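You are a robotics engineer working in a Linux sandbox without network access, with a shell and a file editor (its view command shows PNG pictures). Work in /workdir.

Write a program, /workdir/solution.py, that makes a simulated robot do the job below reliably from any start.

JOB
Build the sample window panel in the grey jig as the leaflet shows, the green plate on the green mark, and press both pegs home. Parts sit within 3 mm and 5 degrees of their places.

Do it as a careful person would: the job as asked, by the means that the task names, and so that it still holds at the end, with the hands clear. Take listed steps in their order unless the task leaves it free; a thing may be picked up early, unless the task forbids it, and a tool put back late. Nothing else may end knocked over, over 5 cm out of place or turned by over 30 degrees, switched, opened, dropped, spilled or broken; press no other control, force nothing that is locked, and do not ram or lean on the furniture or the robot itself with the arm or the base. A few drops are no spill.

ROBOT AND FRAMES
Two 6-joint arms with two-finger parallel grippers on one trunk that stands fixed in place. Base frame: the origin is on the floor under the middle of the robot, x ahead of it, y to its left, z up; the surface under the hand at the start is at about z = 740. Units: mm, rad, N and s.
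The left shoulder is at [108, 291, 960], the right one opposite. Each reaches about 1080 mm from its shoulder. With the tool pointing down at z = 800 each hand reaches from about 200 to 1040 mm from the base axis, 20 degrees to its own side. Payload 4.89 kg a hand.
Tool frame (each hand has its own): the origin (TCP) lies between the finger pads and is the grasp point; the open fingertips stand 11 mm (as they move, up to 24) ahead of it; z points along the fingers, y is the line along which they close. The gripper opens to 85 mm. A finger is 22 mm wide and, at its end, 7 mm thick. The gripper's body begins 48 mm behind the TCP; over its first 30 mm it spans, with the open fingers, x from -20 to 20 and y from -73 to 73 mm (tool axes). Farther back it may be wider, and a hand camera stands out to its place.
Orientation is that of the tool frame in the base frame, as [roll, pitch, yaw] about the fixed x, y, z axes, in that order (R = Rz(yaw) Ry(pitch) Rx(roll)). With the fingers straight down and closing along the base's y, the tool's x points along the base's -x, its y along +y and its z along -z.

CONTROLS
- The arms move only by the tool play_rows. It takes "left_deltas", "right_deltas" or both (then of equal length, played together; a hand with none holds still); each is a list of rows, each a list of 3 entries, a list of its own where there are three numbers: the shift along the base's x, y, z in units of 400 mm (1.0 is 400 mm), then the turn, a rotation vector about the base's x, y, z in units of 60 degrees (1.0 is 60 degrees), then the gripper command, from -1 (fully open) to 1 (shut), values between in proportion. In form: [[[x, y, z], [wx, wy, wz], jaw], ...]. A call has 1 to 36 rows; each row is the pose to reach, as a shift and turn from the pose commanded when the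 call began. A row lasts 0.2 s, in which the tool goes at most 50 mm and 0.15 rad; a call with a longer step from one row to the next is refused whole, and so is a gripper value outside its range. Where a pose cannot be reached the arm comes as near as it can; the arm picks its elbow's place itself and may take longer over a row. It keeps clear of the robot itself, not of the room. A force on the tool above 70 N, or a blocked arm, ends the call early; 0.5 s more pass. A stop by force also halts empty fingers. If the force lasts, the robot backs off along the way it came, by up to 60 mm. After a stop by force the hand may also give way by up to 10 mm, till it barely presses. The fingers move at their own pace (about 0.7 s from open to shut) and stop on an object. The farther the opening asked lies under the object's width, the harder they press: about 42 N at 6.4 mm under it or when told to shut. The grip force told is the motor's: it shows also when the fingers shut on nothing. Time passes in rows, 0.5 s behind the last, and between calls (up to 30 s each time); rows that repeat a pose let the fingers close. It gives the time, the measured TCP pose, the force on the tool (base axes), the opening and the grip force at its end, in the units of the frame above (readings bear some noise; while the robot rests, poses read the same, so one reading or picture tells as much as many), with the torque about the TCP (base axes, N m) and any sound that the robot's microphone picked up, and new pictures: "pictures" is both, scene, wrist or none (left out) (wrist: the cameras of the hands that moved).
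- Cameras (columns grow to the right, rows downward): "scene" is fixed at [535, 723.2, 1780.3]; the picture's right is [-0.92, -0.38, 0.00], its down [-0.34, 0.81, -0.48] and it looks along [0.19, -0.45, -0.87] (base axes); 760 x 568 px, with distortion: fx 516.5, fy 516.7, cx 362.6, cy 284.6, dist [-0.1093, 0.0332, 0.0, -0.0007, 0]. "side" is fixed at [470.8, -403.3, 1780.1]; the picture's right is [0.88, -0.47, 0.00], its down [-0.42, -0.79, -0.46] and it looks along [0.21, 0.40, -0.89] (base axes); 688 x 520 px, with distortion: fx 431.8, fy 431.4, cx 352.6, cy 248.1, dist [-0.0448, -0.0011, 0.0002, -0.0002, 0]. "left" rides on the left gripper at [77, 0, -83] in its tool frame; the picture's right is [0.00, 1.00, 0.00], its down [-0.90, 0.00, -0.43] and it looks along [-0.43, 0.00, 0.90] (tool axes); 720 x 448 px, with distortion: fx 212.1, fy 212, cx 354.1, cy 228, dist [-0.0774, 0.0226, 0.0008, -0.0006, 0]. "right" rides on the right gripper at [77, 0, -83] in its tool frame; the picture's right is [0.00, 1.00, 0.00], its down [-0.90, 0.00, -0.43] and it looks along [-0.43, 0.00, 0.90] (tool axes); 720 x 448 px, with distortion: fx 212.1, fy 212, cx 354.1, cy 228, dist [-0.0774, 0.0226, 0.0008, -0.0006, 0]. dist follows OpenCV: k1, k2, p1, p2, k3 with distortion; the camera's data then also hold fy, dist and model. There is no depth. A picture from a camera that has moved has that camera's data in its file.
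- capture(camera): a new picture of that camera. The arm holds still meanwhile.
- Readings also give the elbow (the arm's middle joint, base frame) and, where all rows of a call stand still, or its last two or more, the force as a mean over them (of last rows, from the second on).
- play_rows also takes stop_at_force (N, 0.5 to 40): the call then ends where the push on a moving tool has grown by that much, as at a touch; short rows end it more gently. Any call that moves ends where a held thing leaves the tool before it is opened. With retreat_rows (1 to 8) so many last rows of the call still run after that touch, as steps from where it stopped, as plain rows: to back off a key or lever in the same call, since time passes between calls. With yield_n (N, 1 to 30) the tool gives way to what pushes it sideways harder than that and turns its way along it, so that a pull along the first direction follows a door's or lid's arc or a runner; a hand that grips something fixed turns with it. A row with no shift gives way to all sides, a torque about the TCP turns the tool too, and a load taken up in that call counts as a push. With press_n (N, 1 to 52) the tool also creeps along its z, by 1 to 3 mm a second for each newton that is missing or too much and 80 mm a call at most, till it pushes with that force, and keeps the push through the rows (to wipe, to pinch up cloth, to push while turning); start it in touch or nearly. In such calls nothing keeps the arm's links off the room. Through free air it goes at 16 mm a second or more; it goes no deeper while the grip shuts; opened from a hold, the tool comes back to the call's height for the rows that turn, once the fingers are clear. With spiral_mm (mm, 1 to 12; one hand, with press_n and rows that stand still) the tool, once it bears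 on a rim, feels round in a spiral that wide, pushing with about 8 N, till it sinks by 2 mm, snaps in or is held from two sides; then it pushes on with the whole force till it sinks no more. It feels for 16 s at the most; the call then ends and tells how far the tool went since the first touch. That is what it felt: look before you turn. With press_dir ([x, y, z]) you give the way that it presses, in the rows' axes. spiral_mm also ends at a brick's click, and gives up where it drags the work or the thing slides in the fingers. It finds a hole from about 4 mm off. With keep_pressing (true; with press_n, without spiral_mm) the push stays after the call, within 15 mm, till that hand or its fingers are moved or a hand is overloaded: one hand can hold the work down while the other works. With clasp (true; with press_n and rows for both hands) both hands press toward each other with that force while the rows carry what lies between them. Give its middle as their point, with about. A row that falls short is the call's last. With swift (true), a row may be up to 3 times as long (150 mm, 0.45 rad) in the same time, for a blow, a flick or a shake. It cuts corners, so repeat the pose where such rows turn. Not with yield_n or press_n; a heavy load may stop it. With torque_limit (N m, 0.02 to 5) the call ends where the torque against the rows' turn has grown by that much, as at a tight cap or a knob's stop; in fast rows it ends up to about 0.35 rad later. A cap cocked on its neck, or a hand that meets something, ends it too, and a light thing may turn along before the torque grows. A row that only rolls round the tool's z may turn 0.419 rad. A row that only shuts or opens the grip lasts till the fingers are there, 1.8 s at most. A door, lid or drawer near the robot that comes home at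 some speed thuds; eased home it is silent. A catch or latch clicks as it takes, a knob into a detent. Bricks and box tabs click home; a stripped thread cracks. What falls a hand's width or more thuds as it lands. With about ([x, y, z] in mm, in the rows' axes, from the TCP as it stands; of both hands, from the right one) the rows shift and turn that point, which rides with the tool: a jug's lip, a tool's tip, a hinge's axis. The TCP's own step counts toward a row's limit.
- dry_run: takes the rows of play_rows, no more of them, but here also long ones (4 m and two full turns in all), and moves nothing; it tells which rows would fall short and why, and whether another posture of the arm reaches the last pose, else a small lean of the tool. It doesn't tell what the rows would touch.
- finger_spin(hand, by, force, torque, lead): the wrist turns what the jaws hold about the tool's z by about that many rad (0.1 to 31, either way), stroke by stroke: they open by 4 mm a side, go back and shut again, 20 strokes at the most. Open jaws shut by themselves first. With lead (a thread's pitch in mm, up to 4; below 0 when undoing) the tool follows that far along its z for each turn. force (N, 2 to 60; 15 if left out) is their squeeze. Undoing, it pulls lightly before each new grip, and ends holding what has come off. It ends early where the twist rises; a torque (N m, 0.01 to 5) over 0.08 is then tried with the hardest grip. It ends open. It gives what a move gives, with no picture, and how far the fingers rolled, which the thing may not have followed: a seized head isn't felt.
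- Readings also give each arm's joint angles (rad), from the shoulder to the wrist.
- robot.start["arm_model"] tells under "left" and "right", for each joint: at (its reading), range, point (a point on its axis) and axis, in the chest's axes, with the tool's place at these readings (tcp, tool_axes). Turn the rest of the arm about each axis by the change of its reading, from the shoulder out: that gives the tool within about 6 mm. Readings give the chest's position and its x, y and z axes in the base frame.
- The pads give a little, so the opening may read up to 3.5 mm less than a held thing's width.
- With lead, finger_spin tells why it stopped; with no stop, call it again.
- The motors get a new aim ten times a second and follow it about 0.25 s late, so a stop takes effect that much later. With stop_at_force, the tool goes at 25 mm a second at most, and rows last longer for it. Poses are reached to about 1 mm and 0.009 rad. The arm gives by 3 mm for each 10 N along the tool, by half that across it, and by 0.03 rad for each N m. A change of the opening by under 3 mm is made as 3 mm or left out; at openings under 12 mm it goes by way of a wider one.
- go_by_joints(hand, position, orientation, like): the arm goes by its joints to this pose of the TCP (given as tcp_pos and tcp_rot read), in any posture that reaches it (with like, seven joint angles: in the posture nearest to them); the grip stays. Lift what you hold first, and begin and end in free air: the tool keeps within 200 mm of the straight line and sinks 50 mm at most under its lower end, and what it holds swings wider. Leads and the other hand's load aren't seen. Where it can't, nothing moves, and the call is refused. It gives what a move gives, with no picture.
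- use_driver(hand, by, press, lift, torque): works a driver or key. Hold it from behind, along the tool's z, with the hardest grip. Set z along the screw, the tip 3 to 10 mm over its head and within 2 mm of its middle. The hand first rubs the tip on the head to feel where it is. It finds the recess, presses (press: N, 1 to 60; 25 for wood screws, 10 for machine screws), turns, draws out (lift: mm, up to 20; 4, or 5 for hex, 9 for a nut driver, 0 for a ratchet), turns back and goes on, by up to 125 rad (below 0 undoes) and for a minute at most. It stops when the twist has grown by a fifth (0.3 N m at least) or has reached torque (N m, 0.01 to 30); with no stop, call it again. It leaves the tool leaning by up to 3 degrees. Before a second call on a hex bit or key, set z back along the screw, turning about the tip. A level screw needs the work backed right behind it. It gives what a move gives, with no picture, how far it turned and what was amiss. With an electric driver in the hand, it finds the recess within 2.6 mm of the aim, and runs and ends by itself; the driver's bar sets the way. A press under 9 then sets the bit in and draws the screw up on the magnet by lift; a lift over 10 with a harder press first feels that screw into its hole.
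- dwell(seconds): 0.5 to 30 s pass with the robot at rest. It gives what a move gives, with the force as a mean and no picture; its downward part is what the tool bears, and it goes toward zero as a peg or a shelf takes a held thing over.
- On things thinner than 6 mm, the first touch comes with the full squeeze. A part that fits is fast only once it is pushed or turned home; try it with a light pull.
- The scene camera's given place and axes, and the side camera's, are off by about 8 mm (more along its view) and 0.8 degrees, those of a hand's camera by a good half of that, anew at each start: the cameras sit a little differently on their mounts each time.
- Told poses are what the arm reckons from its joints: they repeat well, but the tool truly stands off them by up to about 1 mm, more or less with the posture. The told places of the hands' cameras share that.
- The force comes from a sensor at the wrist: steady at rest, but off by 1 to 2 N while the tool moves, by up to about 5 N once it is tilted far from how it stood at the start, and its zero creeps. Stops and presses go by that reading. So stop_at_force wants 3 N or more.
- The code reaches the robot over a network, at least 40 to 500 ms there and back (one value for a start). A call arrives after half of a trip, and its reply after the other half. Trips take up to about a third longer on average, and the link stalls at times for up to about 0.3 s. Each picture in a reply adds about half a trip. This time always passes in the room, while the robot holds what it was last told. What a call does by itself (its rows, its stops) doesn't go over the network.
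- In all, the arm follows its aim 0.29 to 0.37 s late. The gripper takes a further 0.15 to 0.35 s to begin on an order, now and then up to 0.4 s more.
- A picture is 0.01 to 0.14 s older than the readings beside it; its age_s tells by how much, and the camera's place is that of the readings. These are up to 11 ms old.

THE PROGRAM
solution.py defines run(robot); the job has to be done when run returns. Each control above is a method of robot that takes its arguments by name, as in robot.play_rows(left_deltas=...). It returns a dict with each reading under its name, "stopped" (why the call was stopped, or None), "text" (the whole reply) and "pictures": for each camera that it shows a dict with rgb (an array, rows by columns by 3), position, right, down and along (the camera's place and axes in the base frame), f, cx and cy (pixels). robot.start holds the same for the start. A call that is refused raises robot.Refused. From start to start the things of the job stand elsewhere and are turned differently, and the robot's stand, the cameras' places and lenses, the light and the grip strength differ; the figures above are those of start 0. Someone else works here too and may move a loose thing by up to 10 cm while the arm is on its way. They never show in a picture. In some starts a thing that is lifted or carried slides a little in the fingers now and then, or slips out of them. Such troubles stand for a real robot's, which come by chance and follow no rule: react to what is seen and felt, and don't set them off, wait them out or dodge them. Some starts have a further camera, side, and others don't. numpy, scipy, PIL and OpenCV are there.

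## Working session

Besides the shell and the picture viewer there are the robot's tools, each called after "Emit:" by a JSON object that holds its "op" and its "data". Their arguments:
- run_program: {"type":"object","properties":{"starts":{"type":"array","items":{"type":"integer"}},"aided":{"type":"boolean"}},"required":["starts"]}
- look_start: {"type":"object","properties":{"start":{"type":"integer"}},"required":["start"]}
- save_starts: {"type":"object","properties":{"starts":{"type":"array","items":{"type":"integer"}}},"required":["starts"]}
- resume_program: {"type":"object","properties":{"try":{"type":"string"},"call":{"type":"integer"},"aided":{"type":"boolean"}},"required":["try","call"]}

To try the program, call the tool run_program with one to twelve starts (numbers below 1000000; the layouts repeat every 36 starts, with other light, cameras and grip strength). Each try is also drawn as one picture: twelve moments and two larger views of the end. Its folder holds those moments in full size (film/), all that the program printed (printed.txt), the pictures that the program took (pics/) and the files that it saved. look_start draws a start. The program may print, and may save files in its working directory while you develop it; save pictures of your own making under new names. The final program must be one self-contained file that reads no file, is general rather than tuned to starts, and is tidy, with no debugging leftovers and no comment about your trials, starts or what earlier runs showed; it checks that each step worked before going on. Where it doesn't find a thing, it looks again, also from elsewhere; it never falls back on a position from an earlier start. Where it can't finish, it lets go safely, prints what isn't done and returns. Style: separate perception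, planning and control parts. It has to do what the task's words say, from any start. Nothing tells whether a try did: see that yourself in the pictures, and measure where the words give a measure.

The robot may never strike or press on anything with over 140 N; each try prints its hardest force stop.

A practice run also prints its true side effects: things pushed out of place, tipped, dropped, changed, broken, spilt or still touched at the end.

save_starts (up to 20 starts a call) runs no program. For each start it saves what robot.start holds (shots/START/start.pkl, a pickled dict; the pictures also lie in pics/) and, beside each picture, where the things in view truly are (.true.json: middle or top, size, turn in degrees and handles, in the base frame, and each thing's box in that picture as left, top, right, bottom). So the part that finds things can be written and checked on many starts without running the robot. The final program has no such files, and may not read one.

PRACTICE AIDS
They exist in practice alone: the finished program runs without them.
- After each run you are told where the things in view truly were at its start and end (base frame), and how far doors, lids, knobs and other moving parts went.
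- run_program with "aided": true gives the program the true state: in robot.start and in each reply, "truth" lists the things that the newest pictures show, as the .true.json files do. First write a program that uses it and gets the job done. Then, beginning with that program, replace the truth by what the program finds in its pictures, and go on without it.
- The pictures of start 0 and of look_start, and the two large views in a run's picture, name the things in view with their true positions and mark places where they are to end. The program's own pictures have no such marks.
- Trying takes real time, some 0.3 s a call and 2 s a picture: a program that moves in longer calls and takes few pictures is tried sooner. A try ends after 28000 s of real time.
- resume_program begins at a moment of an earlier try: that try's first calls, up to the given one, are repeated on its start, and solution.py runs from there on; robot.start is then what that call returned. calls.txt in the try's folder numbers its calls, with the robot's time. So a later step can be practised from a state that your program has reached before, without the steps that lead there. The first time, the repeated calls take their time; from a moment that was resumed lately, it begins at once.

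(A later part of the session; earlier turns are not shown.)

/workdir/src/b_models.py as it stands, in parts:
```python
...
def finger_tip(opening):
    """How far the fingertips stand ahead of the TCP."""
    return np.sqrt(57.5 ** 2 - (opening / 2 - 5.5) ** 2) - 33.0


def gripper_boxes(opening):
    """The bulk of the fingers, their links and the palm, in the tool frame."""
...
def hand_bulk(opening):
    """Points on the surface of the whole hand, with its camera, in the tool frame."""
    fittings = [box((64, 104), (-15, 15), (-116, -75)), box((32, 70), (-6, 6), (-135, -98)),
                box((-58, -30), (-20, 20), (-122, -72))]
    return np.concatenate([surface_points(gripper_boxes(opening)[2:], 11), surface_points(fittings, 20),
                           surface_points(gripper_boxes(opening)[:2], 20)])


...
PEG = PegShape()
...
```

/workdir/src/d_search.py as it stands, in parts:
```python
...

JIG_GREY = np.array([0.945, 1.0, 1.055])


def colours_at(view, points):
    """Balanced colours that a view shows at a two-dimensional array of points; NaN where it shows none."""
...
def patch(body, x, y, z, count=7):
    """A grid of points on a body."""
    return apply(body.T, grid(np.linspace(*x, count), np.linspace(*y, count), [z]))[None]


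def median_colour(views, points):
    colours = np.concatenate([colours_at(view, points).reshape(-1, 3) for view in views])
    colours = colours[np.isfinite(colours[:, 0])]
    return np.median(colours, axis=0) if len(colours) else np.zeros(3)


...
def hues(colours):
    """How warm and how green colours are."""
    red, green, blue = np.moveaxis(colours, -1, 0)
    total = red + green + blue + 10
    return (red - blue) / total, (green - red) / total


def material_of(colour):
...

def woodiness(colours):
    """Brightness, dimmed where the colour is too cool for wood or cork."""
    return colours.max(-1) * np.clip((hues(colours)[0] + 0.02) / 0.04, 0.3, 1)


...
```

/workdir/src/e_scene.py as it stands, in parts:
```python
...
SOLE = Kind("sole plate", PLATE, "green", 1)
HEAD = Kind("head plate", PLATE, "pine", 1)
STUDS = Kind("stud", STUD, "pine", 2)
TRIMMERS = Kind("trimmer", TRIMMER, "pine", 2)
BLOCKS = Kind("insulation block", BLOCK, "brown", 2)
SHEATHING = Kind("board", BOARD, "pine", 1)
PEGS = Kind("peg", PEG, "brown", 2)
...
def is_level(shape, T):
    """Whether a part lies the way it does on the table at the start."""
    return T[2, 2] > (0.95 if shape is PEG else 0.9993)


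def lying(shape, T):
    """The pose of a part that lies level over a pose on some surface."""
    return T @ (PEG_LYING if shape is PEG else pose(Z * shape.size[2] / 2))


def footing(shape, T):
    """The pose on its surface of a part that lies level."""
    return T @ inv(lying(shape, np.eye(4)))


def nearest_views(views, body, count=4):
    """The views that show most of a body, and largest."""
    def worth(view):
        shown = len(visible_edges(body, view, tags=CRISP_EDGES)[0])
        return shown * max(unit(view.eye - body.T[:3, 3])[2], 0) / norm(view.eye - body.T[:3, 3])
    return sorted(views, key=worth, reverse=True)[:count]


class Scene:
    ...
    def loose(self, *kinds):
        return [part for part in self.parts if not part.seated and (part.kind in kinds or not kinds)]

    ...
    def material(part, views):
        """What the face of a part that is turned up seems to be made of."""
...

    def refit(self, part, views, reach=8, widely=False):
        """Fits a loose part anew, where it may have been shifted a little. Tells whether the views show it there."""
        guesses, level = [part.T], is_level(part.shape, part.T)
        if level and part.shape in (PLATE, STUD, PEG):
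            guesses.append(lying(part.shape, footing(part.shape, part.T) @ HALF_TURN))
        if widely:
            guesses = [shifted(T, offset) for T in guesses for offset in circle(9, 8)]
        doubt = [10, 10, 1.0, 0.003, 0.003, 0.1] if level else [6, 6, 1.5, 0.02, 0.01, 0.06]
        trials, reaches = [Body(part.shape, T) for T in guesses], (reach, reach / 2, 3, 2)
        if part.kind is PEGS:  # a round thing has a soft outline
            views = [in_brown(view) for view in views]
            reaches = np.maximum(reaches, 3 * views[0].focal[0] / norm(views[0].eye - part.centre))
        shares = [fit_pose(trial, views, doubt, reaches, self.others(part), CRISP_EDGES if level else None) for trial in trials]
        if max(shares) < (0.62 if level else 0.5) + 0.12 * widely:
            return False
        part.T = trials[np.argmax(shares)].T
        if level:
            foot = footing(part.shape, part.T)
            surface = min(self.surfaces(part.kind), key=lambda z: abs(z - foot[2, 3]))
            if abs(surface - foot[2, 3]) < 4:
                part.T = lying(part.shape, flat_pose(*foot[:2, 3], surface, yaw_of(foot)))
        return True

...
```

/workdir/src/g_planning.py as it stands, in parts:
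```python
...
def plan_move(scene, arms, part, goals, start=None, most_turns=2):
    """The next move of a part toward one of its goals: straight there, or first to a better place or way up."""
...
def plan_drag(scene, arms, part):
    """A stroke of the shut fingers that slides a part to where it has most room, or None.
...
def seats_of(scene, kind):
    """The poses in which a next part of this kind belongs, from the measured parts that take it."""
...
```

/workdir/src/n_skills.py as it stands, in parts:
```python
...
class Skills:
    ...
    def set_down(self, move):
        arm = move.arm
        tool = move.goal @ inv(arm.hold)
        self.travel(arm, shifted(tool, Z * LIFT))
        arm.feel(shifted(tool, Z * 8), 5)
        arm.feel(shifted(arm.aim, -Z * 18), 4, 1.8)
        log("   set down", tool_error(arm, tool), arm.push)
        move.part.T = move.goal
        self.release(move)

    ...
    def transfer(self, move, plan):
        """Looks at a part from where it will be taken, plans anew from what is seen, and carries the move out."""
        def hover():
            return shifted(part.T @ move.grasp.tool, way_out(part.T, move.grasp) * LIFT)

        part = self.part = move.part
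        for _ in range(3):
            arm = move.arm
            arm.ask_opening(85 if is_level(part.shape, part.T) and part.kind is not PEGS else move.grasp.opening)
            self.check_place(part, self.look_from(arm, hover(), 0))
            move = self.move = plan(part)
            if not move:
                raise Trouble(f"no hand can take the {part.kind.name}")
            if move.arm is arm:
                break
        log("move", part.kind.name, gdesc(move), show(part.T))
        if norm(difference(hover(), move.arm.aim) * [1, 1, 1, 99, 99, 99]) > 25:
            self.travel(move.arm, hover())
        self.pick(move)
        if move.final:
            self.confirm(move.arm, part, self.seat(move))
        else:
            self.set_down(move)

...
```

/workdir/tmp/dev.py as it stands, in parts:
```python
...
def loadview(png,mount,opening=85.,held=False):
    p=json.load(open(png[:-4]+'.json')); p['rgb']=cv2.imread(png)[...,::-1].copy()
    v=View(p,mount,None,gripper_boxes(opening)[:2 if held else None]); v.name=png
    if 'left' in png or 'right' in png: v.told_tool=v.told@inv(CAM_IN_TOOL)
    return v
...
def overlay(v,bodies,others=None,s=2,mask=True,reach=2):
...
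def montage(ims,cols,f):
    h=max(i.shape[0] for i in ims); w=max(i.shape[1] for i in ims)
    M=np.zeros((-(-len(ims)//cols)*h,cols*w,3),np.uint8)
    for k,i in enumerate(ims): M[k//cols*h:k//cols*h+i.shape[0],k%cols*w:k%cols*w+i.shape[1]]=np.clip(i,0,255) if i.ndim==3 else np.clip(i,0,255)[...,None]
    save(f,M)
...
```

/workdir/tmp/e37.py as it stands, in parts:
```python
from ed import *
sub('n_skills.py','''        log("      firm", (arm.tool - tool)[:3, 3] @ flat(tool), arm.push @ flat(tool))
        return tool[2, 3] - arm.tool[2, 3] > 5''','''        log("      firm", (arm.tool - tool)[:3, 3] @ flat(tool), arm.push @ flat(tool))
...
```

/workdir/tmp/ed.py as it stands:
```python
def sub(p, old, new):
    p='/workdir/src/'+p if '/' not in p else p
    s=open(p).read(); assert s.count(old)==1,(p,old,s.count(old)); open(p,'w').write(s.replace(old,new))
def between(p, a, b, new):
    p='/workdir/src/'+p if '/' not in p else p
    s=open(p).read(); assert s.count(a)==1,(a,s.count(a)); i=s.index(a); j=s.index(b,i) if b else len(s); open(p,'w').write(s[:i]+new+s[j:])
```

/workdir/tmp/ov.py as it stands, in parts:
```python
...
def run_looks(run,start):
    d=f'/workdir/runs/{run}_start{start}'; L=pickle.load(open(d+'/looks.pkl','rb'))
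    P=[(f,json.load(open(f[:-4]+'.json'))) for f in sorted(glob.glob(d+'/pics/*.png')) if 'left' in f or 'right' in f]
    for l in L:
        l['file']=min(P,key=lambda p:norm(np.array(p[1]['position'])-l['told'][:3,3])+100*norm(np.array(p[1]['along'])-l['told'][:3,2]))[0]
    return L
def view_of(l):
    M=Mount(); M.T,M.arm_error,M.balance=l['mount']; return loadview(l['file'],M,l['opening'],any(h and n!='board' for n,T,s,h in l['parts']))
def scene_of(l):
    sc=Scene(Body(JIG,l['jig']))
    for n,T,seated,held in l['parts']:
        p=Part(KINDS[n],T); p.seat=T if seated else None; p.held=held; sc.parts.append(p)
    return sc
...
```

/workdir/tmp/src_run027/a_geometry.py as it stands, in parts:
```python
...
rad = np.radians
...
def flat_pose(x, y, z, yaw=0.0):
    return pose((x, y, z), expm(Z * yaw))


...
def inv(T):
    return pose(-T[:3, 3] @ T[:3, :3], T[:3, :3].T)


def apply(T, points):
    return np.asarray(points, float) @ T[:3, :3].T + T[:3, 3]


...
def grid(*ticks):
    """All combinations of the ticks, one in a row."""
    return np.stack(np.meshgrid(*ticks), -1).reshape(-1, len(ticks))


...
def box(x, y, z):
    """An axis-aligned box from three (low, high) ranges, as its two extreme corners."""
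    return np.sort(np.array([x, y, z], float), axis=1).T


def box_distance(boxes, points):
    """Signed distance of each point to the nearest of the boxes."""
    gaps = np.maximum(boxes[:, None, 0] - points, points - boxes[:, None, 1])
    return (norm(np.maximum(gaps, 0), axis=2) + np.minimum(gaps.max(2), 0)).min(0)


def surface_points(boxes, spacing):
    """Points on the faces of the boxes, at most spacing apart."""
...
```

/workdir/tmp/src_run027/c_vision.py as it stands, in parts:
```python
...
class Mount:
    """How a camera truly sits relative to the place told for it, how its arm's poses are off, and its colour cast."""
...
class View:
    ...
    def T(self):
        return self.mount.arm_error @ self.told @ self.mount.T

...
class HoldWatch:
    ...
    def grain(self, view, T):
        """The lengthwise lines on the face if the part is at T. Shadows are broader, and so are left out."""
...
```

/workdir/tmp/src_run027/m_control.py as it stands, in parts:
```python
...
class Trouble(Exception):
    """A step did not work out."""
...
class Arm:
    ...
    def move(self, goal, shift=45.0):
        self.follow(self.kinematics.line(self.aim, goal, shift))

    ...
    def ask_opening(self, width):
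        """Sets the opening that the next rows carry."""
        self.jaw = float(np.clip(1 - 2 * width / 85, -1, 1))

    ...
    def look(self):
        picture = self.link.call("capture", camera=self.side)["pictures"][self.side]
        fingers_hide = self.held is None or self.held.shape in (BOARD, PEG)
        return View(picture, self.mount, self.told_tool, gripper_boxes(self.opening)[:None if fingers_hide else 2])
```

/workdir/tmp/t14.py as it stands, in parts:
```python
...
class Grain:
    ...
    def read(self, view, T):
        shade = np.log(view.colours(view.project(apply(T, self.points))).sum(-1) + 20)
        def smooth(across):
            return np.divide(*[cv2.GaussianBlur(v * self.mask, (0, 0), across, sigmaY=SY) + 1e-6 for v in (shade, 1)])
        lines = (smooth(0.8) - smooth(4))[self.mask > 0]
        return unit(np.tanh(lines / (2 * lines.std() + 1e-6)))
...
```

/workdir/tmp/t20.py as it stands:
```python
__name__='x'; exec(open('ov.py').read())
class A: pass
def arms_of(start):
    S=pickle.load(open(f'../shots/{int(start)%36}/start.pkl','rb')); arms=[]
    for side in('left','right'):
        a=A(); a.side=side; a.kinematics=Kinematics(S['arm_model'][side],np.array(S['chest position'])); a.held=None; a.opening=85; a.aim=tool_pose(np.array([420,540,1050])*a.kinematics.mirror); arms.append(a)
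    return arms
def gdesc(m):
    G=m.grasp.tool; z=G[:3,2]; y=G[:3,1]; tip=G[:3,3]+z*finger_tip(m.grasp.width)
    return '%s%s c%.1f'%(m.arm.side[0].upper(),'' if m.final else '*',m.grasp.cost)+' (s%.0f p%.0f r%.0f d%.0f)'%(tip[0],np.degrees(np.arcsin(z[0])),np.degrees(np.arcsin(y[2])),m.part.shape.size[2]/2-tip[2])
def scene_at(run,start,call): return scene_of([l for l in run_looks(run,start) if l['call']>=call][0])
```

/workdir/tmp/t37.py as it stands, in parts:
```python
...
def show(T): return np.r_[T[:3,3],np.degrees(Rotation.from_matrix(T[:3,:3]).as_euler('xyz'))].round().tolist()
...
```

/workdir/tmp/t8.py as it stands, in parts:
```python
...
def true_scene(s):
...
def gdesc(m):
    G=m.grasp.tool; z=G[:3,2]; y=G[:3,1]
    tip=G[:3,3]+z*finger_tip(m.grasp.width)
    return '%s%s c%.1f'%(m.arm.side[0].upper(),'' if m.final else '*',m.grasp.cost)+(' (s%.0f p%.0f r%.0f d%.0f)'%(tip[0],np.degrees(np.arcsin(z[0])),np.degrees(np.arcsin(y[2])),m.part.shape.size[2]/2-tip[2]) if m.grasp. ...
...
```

```bash
cd /workdir/tmp && cat > t51.py <<'E'
import os
__name__='x'; exec(open('t24.py').read())
R={}
for d in sorted(glob.glob('/workdir/runs/02[479]_start*')):
    run,st=d[14:].split('_start')
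    if not os.path.exists(d+'/looks.pkl'): continue
    L=run_looks(run,st); first=[l for l in L if l['parts']][0]; sc=scene_of(first); M={l['side']:l['mount'] for l in L}
    S=[l for l in L if l['call']<first['call']]
    for l in S: l['mount']=M[l['side']]
    V=[view_of(l) for l in S]
    for p in sc.parts:
        near=nearest_views(V,p)
        pts=grid(np.linspace(0.4, 0.8, 7) if p.kind is SHEATHING else np.linspace(0.2,0.4,7),np.linspace(-.3,.3,4),[1])*p.shape.size/2
        R.setdefault(p.kind.name,[]).append(hues(median_colour(near,apply(p.T,pts)[None])))
for k,v in R.items(): v=np.array(v); print(k,len(v),np.percentile(v[:,0],[0,50,100]).round(3).tolist(),np.percentile(v[:,1],[0,50,100]).round(3).tolist())
E
python3 t51.py; grep -n "material" ../src/*.py | cut -c1-170
```

```text
board 36 [0.039, 0.053, 0.062] [-0.018, -0.013, -0.001]
stud 72 [0.031, 0.073, 0.098] [-0.037, -0.02, 0.009]
sole plate 36 [0.055, 0.06, 0.066] [0.038, 0.041, 0.044]
head plate 36 [0.046, 0.073, 0.083] [-0.031, -0.025, -0.008]
trimmer 72 [0.059, 0.085, 0.107] [-0.051, -0.037, -0.01]
insulation block 72 [0.201, 0.207, 0.215] [-0.107, -0.1, -0.093]
peg stand 36 [0.118, 0.128, 0.136] [-0.059, -0.052, -0.044]
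../src/b_models.py:37:        """A closed outline at height z, with the material on its left."""
../src/d_search.py:39:def material_of(colour):
../src/e_scene.py:6:Kind = namedtuple("Kind", "name shape material count")
../src/e_scene.py:125:                if self.refit(part, near, 6) and self.material(part, near) == kind.material and self.has_room_for(part):
../src/e_scene.py:167:                trials.append((share * (self.material(part, views) == kind.material) * self.has_room_for(part), part))
../src/e_scene.py:196:            if self.material(peg, [view]) == PEGS.material:
../src/e_scene.py:239:    def material(part, views):
../src/e_scene.py:243:            return material_of(median_colour(views, spots))
../src/e_scene.py:248:        return material_of(median_colour(views, apply(part.T, points)[None]))
```

```bash
cd /workdir/tmp && python3 - <<'E'
from ed import *
between('d_search.py','def material_of(','def woodiness(','''def looks_like(colour, material):
    return all(low < hue < high for hue, (low, high) in zip(hues(colour), MATERIALS[material]))


''')
sub('d_search.py','JIG_GREY = np.array([0.945, 1.0, 1.055])\n','''JIG_GREY = np.array([0.945, 1.0, 1.055])
# How warm and how green each material may look. Pine is brownish in the shade and on its end grain.
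MATERIALS = {"green": ((0.02, 1), (0.025, 1)), "pine": ((0.015, 1), (-0.089, 0.025)), "brown": ((0.1, 1), (-1, -0.07))}
''')
sub('e_scene.py','self.material(part, near) == kind.material and','self.has_its_colour(part, near) and')
sub('e_scene.py','(self.material(part, views) == kind.material) *','self.has_its_colour(part, views) *')
sub('e_scene.py','if self.material(peg, [view]) == PEGS.material:','if self.has_its_colour(peg, [view]):')
between('e_scene.py','    def material(part, views):','    def refit(','''    def has_its_colour(part, views):
        """Whether the face of a part that is turned up looks like what the part is made of."""
        if part.kind is PEGS:
            spots = patch(part, (-15, 12), (-2, 2), 5) if is_level(PEG, part.T) else patch(part, (-PEG.end,) * 2, (-6, 6), 0)
        else:
            axis, half = np.abs(part.T[2, :3]).argmax(), part.shape.size / 2
            points = grid(np.linspace(0.4, 0.8, 7) if part.kind is SHEATHING else np.linspace(0.2, 0.4, 7),
                          *[np.linspace(-0.3, 0.3, 4)] * 2) * half
            points[:, axis] = half[axis] * np.sign(part.T[2, axis])
            spots = apply(part.T, points)[None]
        return looks_like(median_colour(views, spots), part.kind.material)

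''')
E
awk -F'[][]' '$2>=579 && $2<=606' ../runs/029_start25/log.txt | cut -c1-170; grep -nE "^ *(58[0-6]|60[0-6])\b" ../runs/029_start25/calls.txt | cut -c1-200; python3 ov.py 029 25 581 582 601 603
```

```text
[579]    fallen peg 177 [0.81, 0.56, 0.55, 0.55, 0.54, 0.54] [678.91, 348.06, 762.49, 87.56, -89.5, -100.87]
[581]     refit peg True [0.54] [ 0.3 -0.7  0.1] [-0.2  2.   1. ]
[581] move peg R* c7.3 (s3 p-35 r-0 d9) [678.78, 347.32, 762.81, 87.67, -89.56, -87.68]
[583]     refit peg True [0.81] [0.4 0.5 0.9] [-17.1  -5.8   7.3]
[584] TROUBLE the fingers met something at the peg
[599]     refit peg True [0.65] [-0.3  0.2 -1.3] [-4.6  0.2  4.5]
[601]     refit peg True [0.91] [-1.4  0.2  0.1] [-1.3  0.9  1.6]
[601] move peg L* c7.8 (s4 p-42 r0 d8) [679.15, 348.12, 761.48, -127.38, -89.59, 126.05]
[603]     refit peg True [1.0] [-2.6  0.2 -3.7] [-0.2  1.4  3.2]
[605] TROUBLE the fingers met something at the peg
580:580 1350.5 s play_rows
581:581 1350.6 s capture
582:582 1352.7 s play_rows
583:583 1352.9 s capture
584:584 1354.5 s play_rows
585:585 1357.0 s play_rows
586:586 1363.4 s play_rows
600:600 1395.1 s play_rows
601:601 1395.3 s capture
602:602 1397.4 s play_rows
603:603 1397.5 s capture
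604:604 1398.6 s play_rows
605:605 1400.6 s play_rows
606:606 1403.2 s play_rows
```

View /workdir/tmp/a.png

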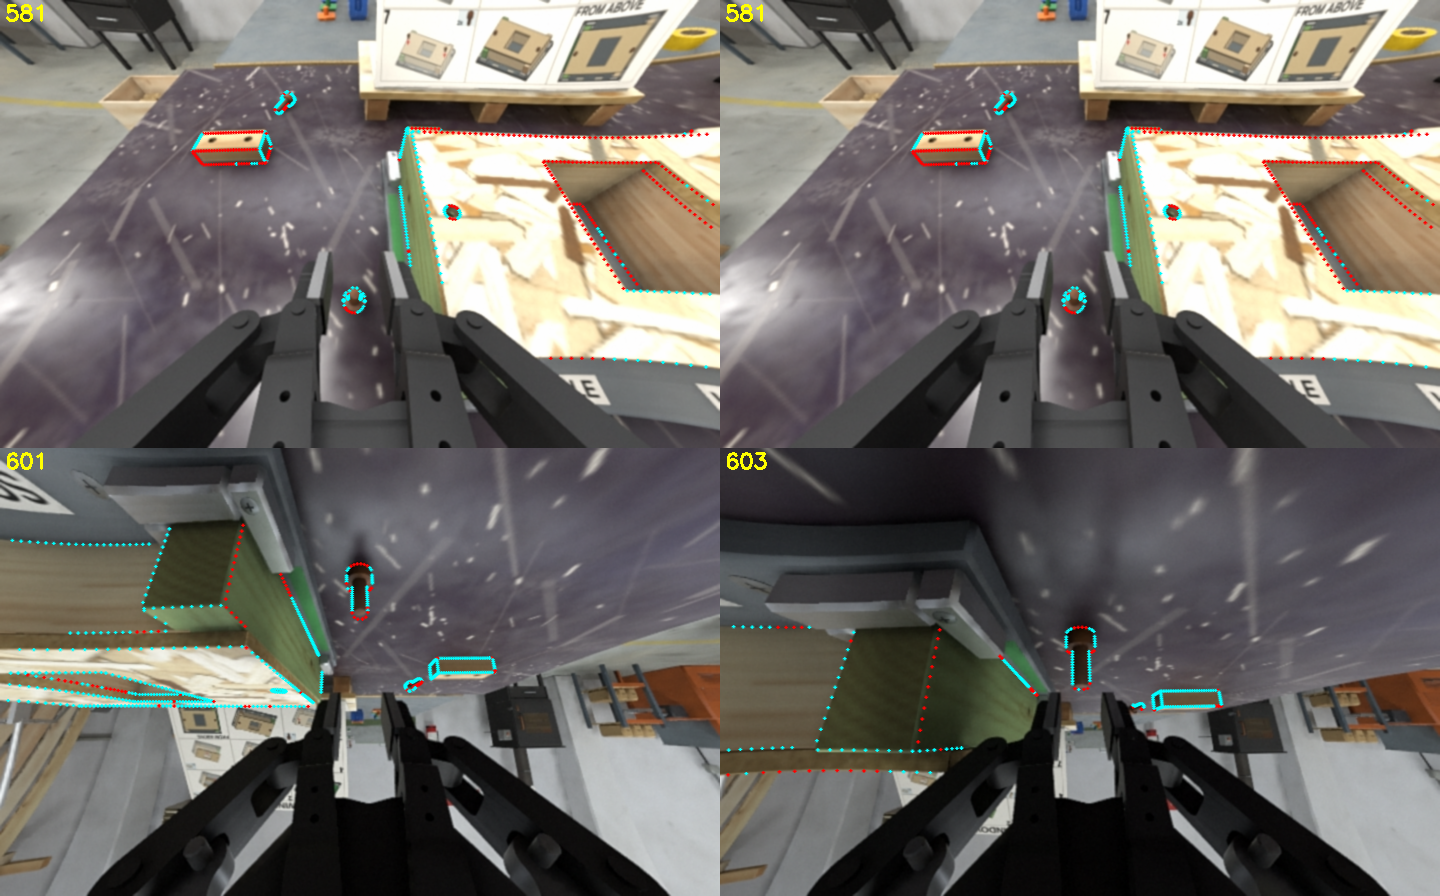

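```bash
cd /workdir && cat > solution.py <<'E'
import numpy as np
from scipy.spatial.transform import Rotation
def run(robot):
    s=robot.start; np.set_printoptions(precision=2,suppress=True)
    r=robot.dwell(seconds=0.5)
    p0=np.array(r['right_tcp_pos']); f0=np.array(r['right_contact_force']); t0=np.array(r['right_wrist_torque']); w=r['right_grip_width']
    R=Rotation.from_euler('xyz',r['right_tcp_rot']).as_matrix(); print(p0,f0,t0,w,R[:,2],R[:,0])
    jaw=1-2*26/85
    r=robot.play_rows(right_deltas=[[[0,0,-5*i/400],[0,0,0],jaw] for i in range(1,12)],stop_at_force=8,pictures='both')
    print(r['stopped'])
    p=np.array(r['right_tcp_pos']); f=np.array(r['right_contact_force'])-f0; t=np.array(r['right_wrist_torque'])-t0
    print(p,f,t,'line',np.cross(f,t)/(f@f)*1000, r['right_elbow'])
E
```

```text
(no output)
```

Emit:
{"op": "resume_program", "data": {"try": "029_start25", "call": 583}}

```text
start 25: the program ran to its end; ended at 1356 s after 2 calls; force stops 0; side effects: wp sole is still touched; picture: runs/030_start25/film.png
truly, at the start (base frame, mm): sole plate middle [580.0, 493.0, 771.0], turned -173.0 degrees; head plate middle [754.0, 626.0, 771.0], turned 17.0 degrees; wall stud middle [640.0, 353.0, 771.0], turned -175.0 degrees; window trimmer middle [924.0, 154.0, 771.0], turned -118.0 degrees; insulation block middle [686.0, -460.0, 770.0], turned -27.0 degrees; wall stud middle [757.0, 423.0, 771.0], turned 0.0 degrees; window trimmer middle [906.0, -10.0, 771.0], turned -89.0 degrees; insulation block middle [852.0, -438.0, 770.0], turned 39.0 degrees; sheathing board middle [775.0, -220.0, 776.0], turned 0.0 degrees; oak peg middle [767.0, 512.0, 749.0], turned -6.0 degrees; oak peg middle [1028.0, 478.0, 749.0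], turned 103.0 degrees
truly, at the end (base frame, mm): sole plate middle [730.0, 271.0, 789.0], turned 180.0 degrees; head plate middle [729.0, -51.0, 789.0], turned 0.0 degrees; wall stud middle [811.0, 109.0, 789.0], turned 90.0 degrees; window trimmer middle [730.0, 35.0, 789.0], turned 0.0 degrees; insulation block middle [730.0, -8.0, 788.0], turned 90.0 degrees; wall stud middle [649.0, 110.0, 789.0], turned -90.0 degrees; window trimmer middle [730.0, 185.0, 789.0], turned 0.0 degrees; insulation block middle [731.0, 229.0, 788.0], turned 90.0 degrees; sheathing board middle [730.0, 110.0, 825.0], turned -90.0 degrees; oak peg middle [679.0, 347.0, 760.0], turned 59.0 degrees; oak peg middle [1028.0, 478.0, 749.0], turned 103.0 degrees
[659.  345.8 808.9] [-1.2 -3.   0. ] [ 0.25 -0.15  0.36] 26.4 [ 0.82  0.01 -0.57] [ 0.57 -0.01  0.82]
stopped in row 4 (right hand): the force on the tool changed by as much as was asked; the commanded pose now lies on the row's line, as far along as the tool got
[659.3 346.4 802. ] [-0.3 -0.2 -0.2] [ 0.01 -0.08  0.01] line [-105.88    5.88  152.94] [304.0, -80.0, 1032.9]
```

```bash
cd /workdir && ls runs/030_start25/pics runs/030_start25/film | head -30; python3 - <<'E'
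import cv2,glob,numpy as np
f=sorted(glob.glob('runs/030_start25/pics/*.png')); print(f)
ims=[cv2.imread(x) for x in f if 'right' in x or 'scene' in x][-2:]
h=max(i.shape[0] for i in ims)
ims=[cv2.resize(i,None,fx=h/i.shape[0],fy=h/i.shape[0]) for i in ims]
cv2.imwrite('tmp/a.png',np.hstack(ims))
E
```

```text
runs/030_start25/film:
00_0s.png
01_40s.png
02_109s.png
03_152s.png
04_222s.png
05_318s.png
06_450s.png
07_630s.png
08_891s.png
09_1046s.png
10_1223s.png
11_1356s.png

runs/030_start25/pics:
639_right.json
639_right.png
641_right.json
641_right.png
641_scene.json
641_scene.png
['runs/030_start25/pics/639_right.png', 'runs/030_start25/pics/641_right.png', 'runs/030_start25/pics/641_scene.png']
```

View /workdir/tmp/a.png

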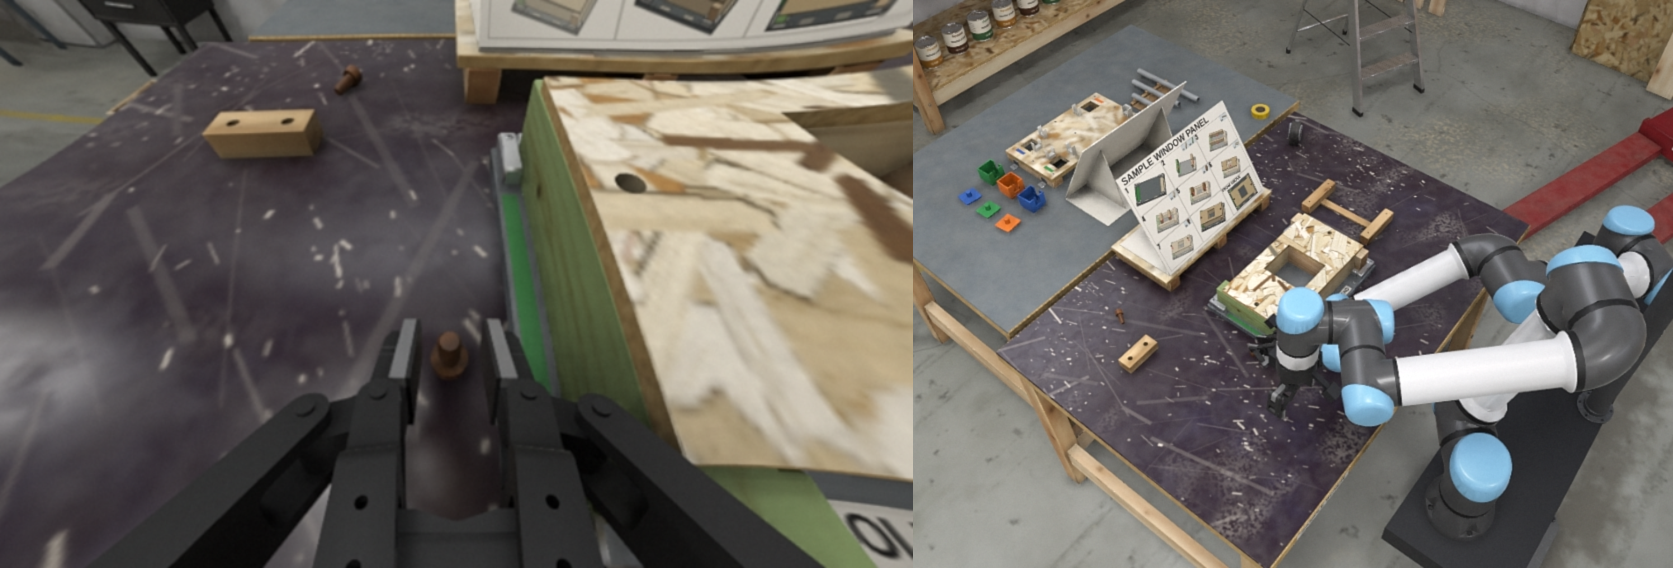

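```bash
cd /workdir/tmp && python3 - <<'E'
from ed import *
between('b_models.py','def gripper_boxes(','@functools.lru_cache','''def gripper_boxes(opening):
    """The bulk of the palm, the fingers and their links, in the tool frame. The knuckles stay wide as the fingers shut."""
    tip, y, knuckle = finger_tip(opening), opening / 2, -57 - 0.28 * opening
    boxes = [box((-32, 32), (-42, 42), (-140, -72)), box((-20, 20), (-45, 45), (-80, -50))]
    for s in (-1, 1):
        boxes += [box((-11, 11), (s * y, s * (y + 8)), (tip - 38, tip)),
                  box((-8, 8), (s * y, s * (y + 13)), (tip - 38, tip - 17)),
                  box((-18, 18), (s * y, s * (y + 15)), (tip - 55, tip - 37)),
                  box((-20, 20), (s * (y / 2 + 2), s * (y + 15)), (-90, tip - 50))]
        boxes += [box((-14, 14), (s * y, s * (y + 32 + share * (32 - 0.9 * y))), (-90, tip - 44 + share * (knuckle - tip + 44)))
                  for share in (0, 0.33, 0.67, 1)]
    return np.array(boxes)


''')
E
python3 - <<'E'
import sys; sys.argv=['x']
__name__='x'; exec(open('t24.py').read())
ims=[]
for c in (581,603,376,35,120,150):
    l=min(run_looks('029',25),key=lambda l:abs(l['call']-c)); M=Mount(); M.T,M.arm_error,M.balance=l['mount']; v=loadview(l['file'],M,l['opening'],False)
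    im=overlay(v,[],s=1,mask=True); cv2.putText(im,str(l['opening']),(5,20),0,.7,(255,255,0),2); ims.append(im)
montage(ims,2,'a.png')
E
```

```text
(no output)
```

View /workdir/tmp/a.png

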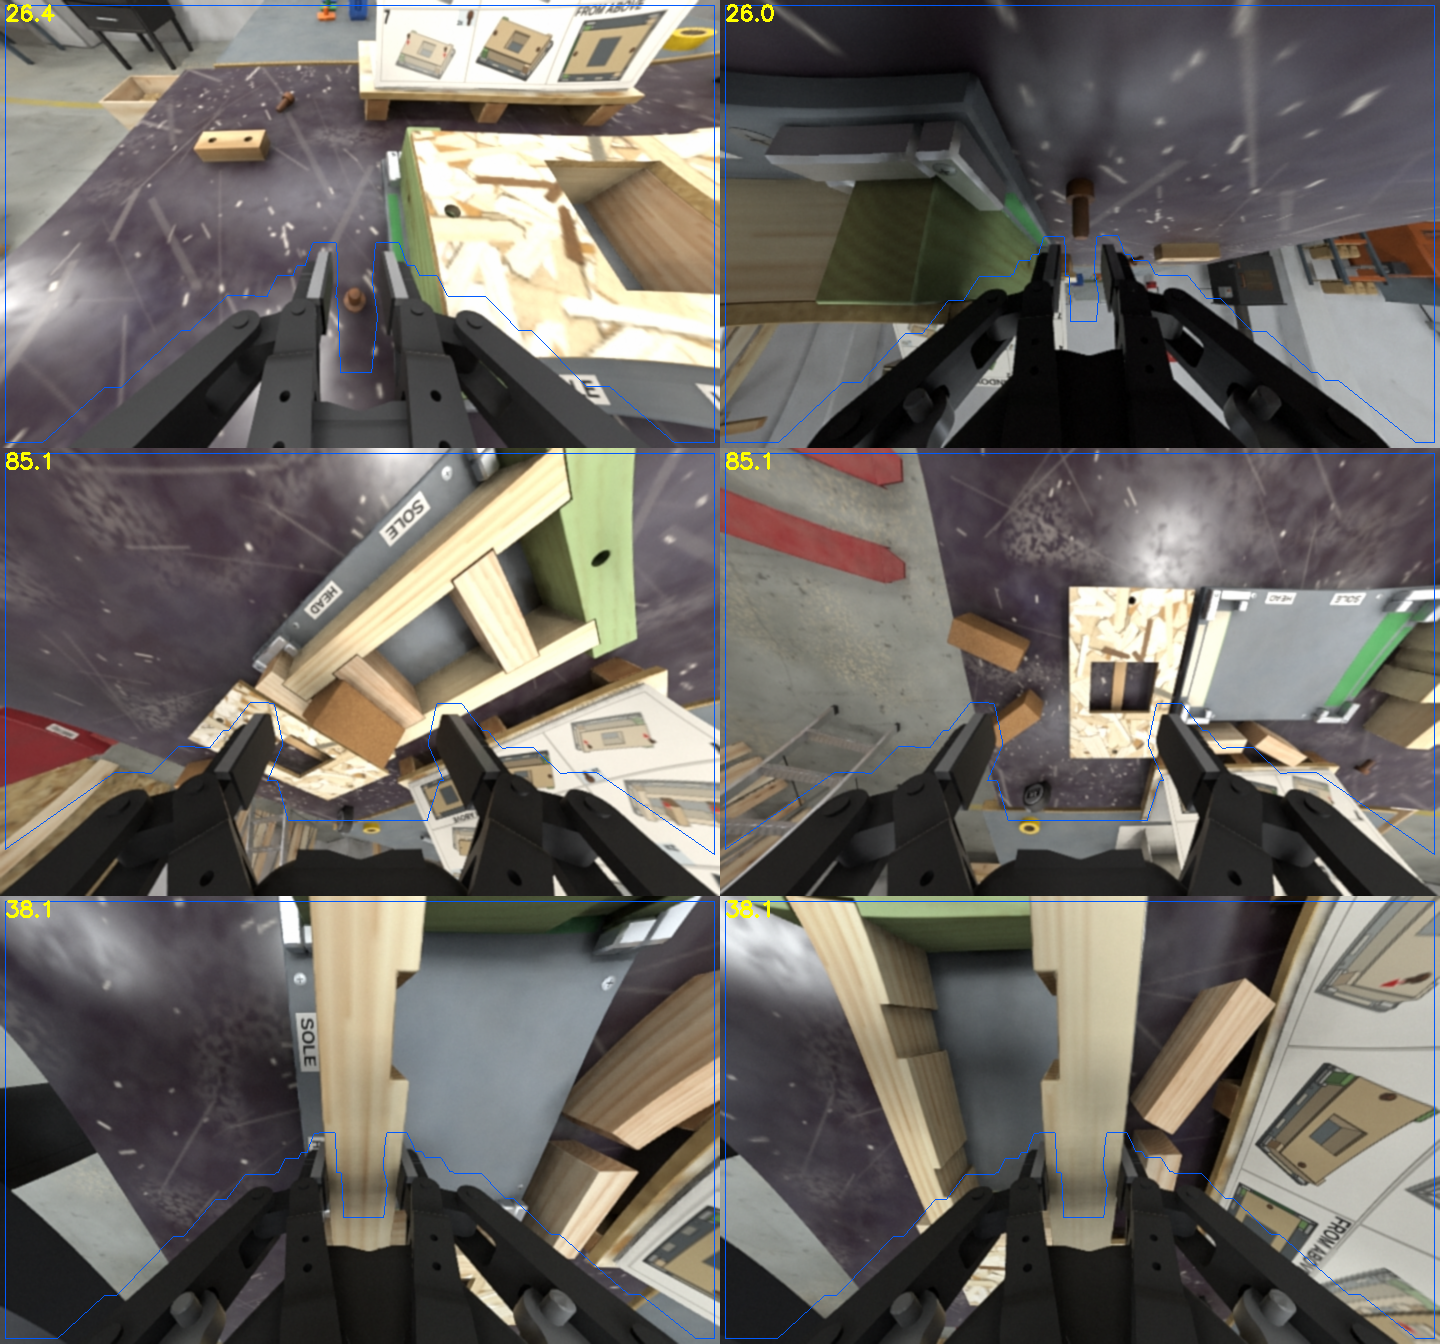

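```bash
cd /workdir/tmp && python3 - <<'E'
from ed import *
sub('b_models.py','''    return np.concatenate([surface_points(gripper_boxes(opening)[2:], 11), surface_points(fittings, 20),
                           surface_points(gripper_boxes(opening)[:2], 20)])''','''    boxes = gripper_boxes(opening)
    points = np.concatenate([surface_points(boxes[2:], 11), surface_points([*boxes[:2], *fittings], 20)])
    return points[box_distance(boxes, points) > -0.5]''')
E
cat t8.py | head -40; cat > t52.py <<'E'
__name__='x'; exec(open('t24.py').read())
print(len(hand_bulk(26)),len(hand_bulk(48)))
for s,c in ((25,581),(19,432),(19,447)):
    sc=scene_at('029',s,c); arms=arms_of(s)
    for p in sc.loose(PEGS):
        t=time.time(); m=plan_move(sc,arms,p,seats_of(sc,PEGS)); print(s,show(inv(sc.jig.T)@p.T).round(),m and gdesc(m),round(time.time()-t)); d=plan_drag(sc,arms,p); print('   drag',d and (d.arm.side,d.way,show(d.tool)))
E
python3 t52.py;  awk -F'[][]' '$2>=429 && $2<=465' ../runs/029_start19/log.txt | cut -c1-170;  awk -F'[][]' '$2>=600' ../runs/029_start19/log.txt | cut -c1-170; python3 ov.py 029 19 432 601 603 625
```

```text
__name__='x'; exec(open('t2.py').read())
KN={'sole plate':SOLE,'head plate':HEAD,'wall stud':STUDS,'window trimmer':TRIMMERS,'insulation block':BLOCKS,'sheathing board':SHEATHING}
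class A: pass
RNG=np.random.default_rng(0)
def true_scene(s):
    S=pickle.load(open(f'../shots/{s}/start.pkl','rb')); arms=[]
    for side in('left','right'):
        a=A(); a.side=side; a.kinematics=Kinematics(S["arm_model"][side],np.array(S["chest position"])); arms.append(a)
    sc=Scene(Body(JIG,flat_pose(*jig_true(s))))
    for t in truth(s):
        if t['name'] in KN:
            k=KN[t['name']]; c=list(t['centre']); c[2]=740+k.shape.size[2]/2+(32 if k is SHEATHING else 0)
            sc.parts.append(Part(k,flat_pose(*c,rad(t['yaw']+90*(k is BLOCKS)))))
        if 'peg' in t['name']: sc.parts.append(Part(PEGS,lying(PEG,flat_pose(*t['centre'][:2],740,RNG.uniform(0,6.28)))))
    sc.parts.append(Part(PEG_STAND,sc.jig.T@flat_pose(175,425,-4,np.pi/2)))
    return sc,arms
def gdesc(m):
    G=m.grasp.tool; z=G[:3,2]; y=G[:3,1]
    tip=G[:3,3]+z*finger_tip(m.grasp.width)
    return '%s%s c%.1f'%(m.arm.side[0].upper(),'' if m.final else '*',m.grasp.cost)+(' (s%.0f p%.0f r%.0f d%.0f)'%(tip[0],np.degrees(np.arcsin(z[0])),np.degrees(np.arcsin(y[2])),m.part.shape.size[2]/2-tip[2]) if m.grasp.cost>0 else '')
if 'planonly' in sys.argv:
  for s in range(36):
    sc,arms=true_scene(s); out=[]; t=time.time()
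    for kinds in((SOLE,HEAD),(STUDS,),(TRIMMERS,),(BLOCKS,),(SHEATHING,),(PEGS,)):
        while any(sc.loose(k) for k in kinds):
            ms=[plan_move(sc,arms,p,seats_of(sc,k)) for k in kinds for p in sc.loose(k)]
            if not any(ms): out.append('FAIL '+kinds[0].name); p=[p for k in kinds for p in sc.loose(k)][0]; p.T=seats_of(sc,p.kind)[0]; p.seat=p.T; continue
            m=min((m for m in ms if m),key=lambda m:m.cost)
            if m.grasp.cost>0 or not m.final: out.append(m.part.kind.name[:4]+' '+gdesc(m))
            m.part.T=m.goal; m.part.seat=m.goal if m.final else None
    print(s,'%.0fs'%(time.time()-t),' | '.join(out))
671 731
25 [297. 370.  -9.  -0.  10. 152.] L* c2.0 (s-19 p-14 r0 d16) 0
   drag ('left', array([-63.,   0.,   0.]), array([1049.45,  478.26,  767.26, -180.  ,   35.  , -176.63]))
25 [ -51.  238.    4.  101.  -90. -101.] L* c10.3 (s5 p-35 r7 d6) 0
   drag ('left', array([-54.56,  31.5 ,   0.  ]), array([ 710.09,  330.06,  778.73, -180.  ,    0.  ,  -97.88]))
19 [413. 299.  -8.   0.  21.  47.] L* c9.9 (s-12 p39 r-4 d10) 0
   drag ('left', array([-20.  , -34.64,   0.  ]), array([1096.91,  488.97,  767.34, -180.  ,   35.  , -176.19]))
19 [413. 300.  -7.   0.  21.  50.] L* c10.0 (s-12 p39 r4 d10) 0
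   drag ('left', array([-20.  , -34.64,   0.  ]), array([1097.08,  489.57,  767.79, -180.  ,   35.  , -176.16]))
[429]    fallen peg 150 [0.99, 0.99, 0.91, 0.67, 0.65, 0.63] [1092.78, 458.72, 749.18, 8.95, 20.85, 46.88]
[432]     refit peg True [1.0] [-0.5 -0.2 -0.1] [-26.8   0.6  79.3]
[432] TROUBLE no hand can take the peg
[444]     refit peg True [0.81] [0.9 0.4 0.8] [  8.9  -2.1 -27.3]
[447]     refit peg True [0.92] [-0.  -0.4  0.1] [-16.5   0.2  49.5]
[447] TROUBLE no hand can take the peg
[460]     refit peg True [0.96] [-0.2  0.2 -0.5] [ 18.4  -1.5 -56.2]
[463]     refit peg True [0.88] [ 0.2 -0.2  0.2] [-14.3   0.2  43.1]
[463] TROUBLE no hand can take the peg
[601]     refit peg True [0.88] [0.3 0.4 0.2] [-15.4   0.2  47.7]
[601] move peg L* c10.0 (s-12 p39 r4 d10) [1093.0, 459.28, 749.1, 0.1, 20.15, 52.74]
[604]     refit peg True [1.0] [-0.6 -0.3  1. ] [-10.2   2.9  30.4]
[607]    gripped 0.0 32.8 [-2.8 -1.5  8.2]
[608] TROUBLE the fingers did not close on the peg
[621]     refit peg True [0.65] [ 3.  -6.2  1.3] [-16.7   1.8  50.2]
[623]     refit peg True [0.91] [-0.1 -2.5  0.3] [-45.3   2.1 136.2]
[623] move peg L* c9.8 (s2 p18 r-10 d9) [1102.19, 456.67, 750.71, 0.58, 20.47, 65.99]
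[625]     refit peg True [1.0] [-0.6  0.9  1.3] [-14.2   1.8  42.3]
[628]    gripped 0.0 32.2 [-0.2  0.   0.3]
[629] TROUBLE the fingers did not close on the peg
```

View /workdir/tmp/a.png

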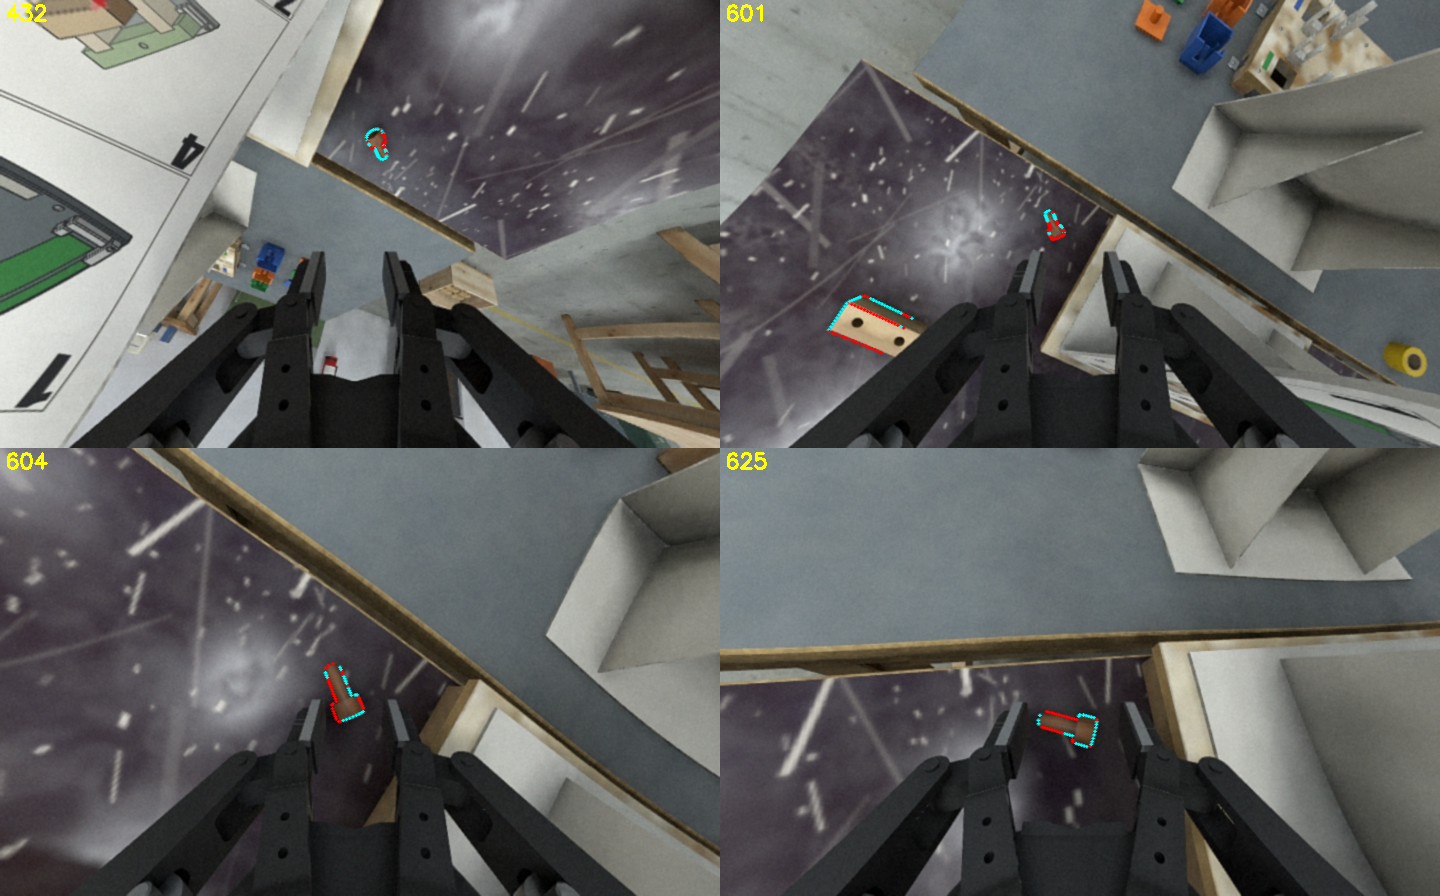

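```bash
cd /workdir/tmp && python3 - <<'E'
from ed import *
sub('e_scene.py','''    return T[2, 2] > (0.95 if shape is PEG else 0.9993)''','''    return footing(shape, T)[2, 2] > (0.96 if shape is PEG else 0.9993)''')
sub('n_skills.py','''            arm = move.arm
            arm.ask_opening(85 if''','''            arm, tool = move.arm, part.T @ move.grasp.tool
            arm.ask_opening(85 if''')
sub('n_skills.py','''            if not move:
                raise Trouble(f"no hand can take the {part.kind.name}")
            if move.arm is arm:''','''            if not move:
                self.scene.failed_picks.append(tool)
                raise Trouble(f"no hand can take the {part.kind.name}")
            if move.arm is arm:''')
E
cat dragtest.py; (time python3 t8.py planonly) 2>&1 | cut -c1-210 | grep -E "FAIL|real|Error|Trace" ; python3 t18.py 029 34 303 trim -v 2>&1 | cut -c1-200
```

```text
# ---- drag test ----
def _drag_once(self, part):
    stroke = plan_drag(self.scene, self.arms, part); before = part.T; kind = part.kind
    log("DRAGTEST", kind.name, show(before), stroke and (stroke[0].side, show(stroke[1]), stroke[2]))
    if stroke:
        self.drag(stroke); self.search_near(kind, part.centre)
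        p = min(self.scene.loose(kind), key=lambda p: norm(p.centre - before[:3, 3]), default=None)
        log("DRAGTEST after", p and (show(p.T), p.centre - before[:3, 3]))
        return p
def _build(self):
    self.survey(); self.find_missing((PEGS,))
    for p in self.scene.loose(PEGS): _drag_once(self, p)
    p = min(self.scene.loose(TRIMMERS), key=lambda p: p.centre[0])
    p = _drag_once(self, p) or p
    p = _drag_once(self, p) or p
    p = _drag_once(self, p) or p
    for p in self.scene.loose(STUDS)[:1] + self.scene.loose(BLOCKS)[:1]: _drag_once(self, p)
Job.build = _build
9 3s sole L c5.3 (s18 p-24 r0 d28) | stud R c2.5 (s0 p0 r0 d16) | trim L c1.0 (s0 p0 r0 d28) | peg L* c0.0 | FAIL peg
real	1m37.499s
   fallen trimmer 0.88 [876.77 158.88 813.25  -0.35  53.39 -25.82]
   found trimmer [876.81 158.89 813.19  -0.41  53.38 -25.89]
029 34 303 trimmer 9s 14 [np.float64(0.87), np.float64(0.87), np.float64(0.87), np.float64(0.0), np.float64(0.0), np.float64(0.88)] gone [] [('trimmer', array([876.8, 158.9, 813.2,  -0.4,  53.4, -25.9
```

```bash
cd /workdir/tmp && cat > t53.py <<'E'
__name__='x'; exec(open('t8.py').read())
for s in map(int,sys.argv[1:]):
    sc,arms=true_scene(s)
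    for kinds in((SOLE,HEAD),(STUDS,),(TRIMMERS,),(BLOCKS,),(SHEATHING,)):
        for k in kinds:
            for p in sc.loose(k): p.T=seats_of(sc,k)[0]; p.seat=p.T
    for p in sc.loose(PEGS):
        out=[]; c=p.centre
        for yaw in range(0,360,20):
            p.T=lying(PEG,flat_pose(*c[:2],740,rad(yaw))); m=plan_move(sc,arms,p,seats_of(sc,PEGS))
            out.append(('%s%.0f'%('' if m.final else '*',m.grasp.cost)) if m else ('DRAG' if plan_drag(sc,arms,p) else 'FAIL'))
        print(s,apply(inv(sc.jig.T),c)[:2].round(),' '.join(out))
E
python3 t53.py 9; grep -E "move peg" ../runs/02[234]_start{9,45}/log.txt 2>/dev/null | cut -c1-150
```

```text
9 [213. 309.] 0 0 1 *0 0 *0 *0 *0 *0 *0 *0 *0 *0 0 1 1 0 0
9 [141. 400.] DRAG DRAG DRAG DRAG *4 *4 DRAG DRAG DRAG DRAG DRAG DRAG DRAG *4 *4 DRAG DRAG DRAG
../runs/023_start9/log.txt:[378] move peg L c0.0 (s-7 p52 r0 d11) [894.03, 268.8, 748.26, 0.0, 10.0, -33.98]
../runs/024_start45/log.txt:[433] move peg L c0.0 (s-7 p52 r0 d11) [894.88, 268.44, 749.24, 0.0, 10.0, -31.02]
../runs/024_start45/log.txt:[473] move peg L* c11.4 (s-11 p53 r2 d8) [820.37, 359.06, 749.24, 0.0, 10.0, 58.44]
../runs/024_start45/log.txt:[495] move peg L* c3.8 (s1 p10 r10 d17) [824.36, 369.48, 749.24, 0.0, 10.0, 87.1]
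../runs/024_start45/log.txt:[512] move peg R c0.0 (s-7 p52 r0 d11) [447.88, 83.07, 749.24, 0.0, 10.0, 58.22]
```

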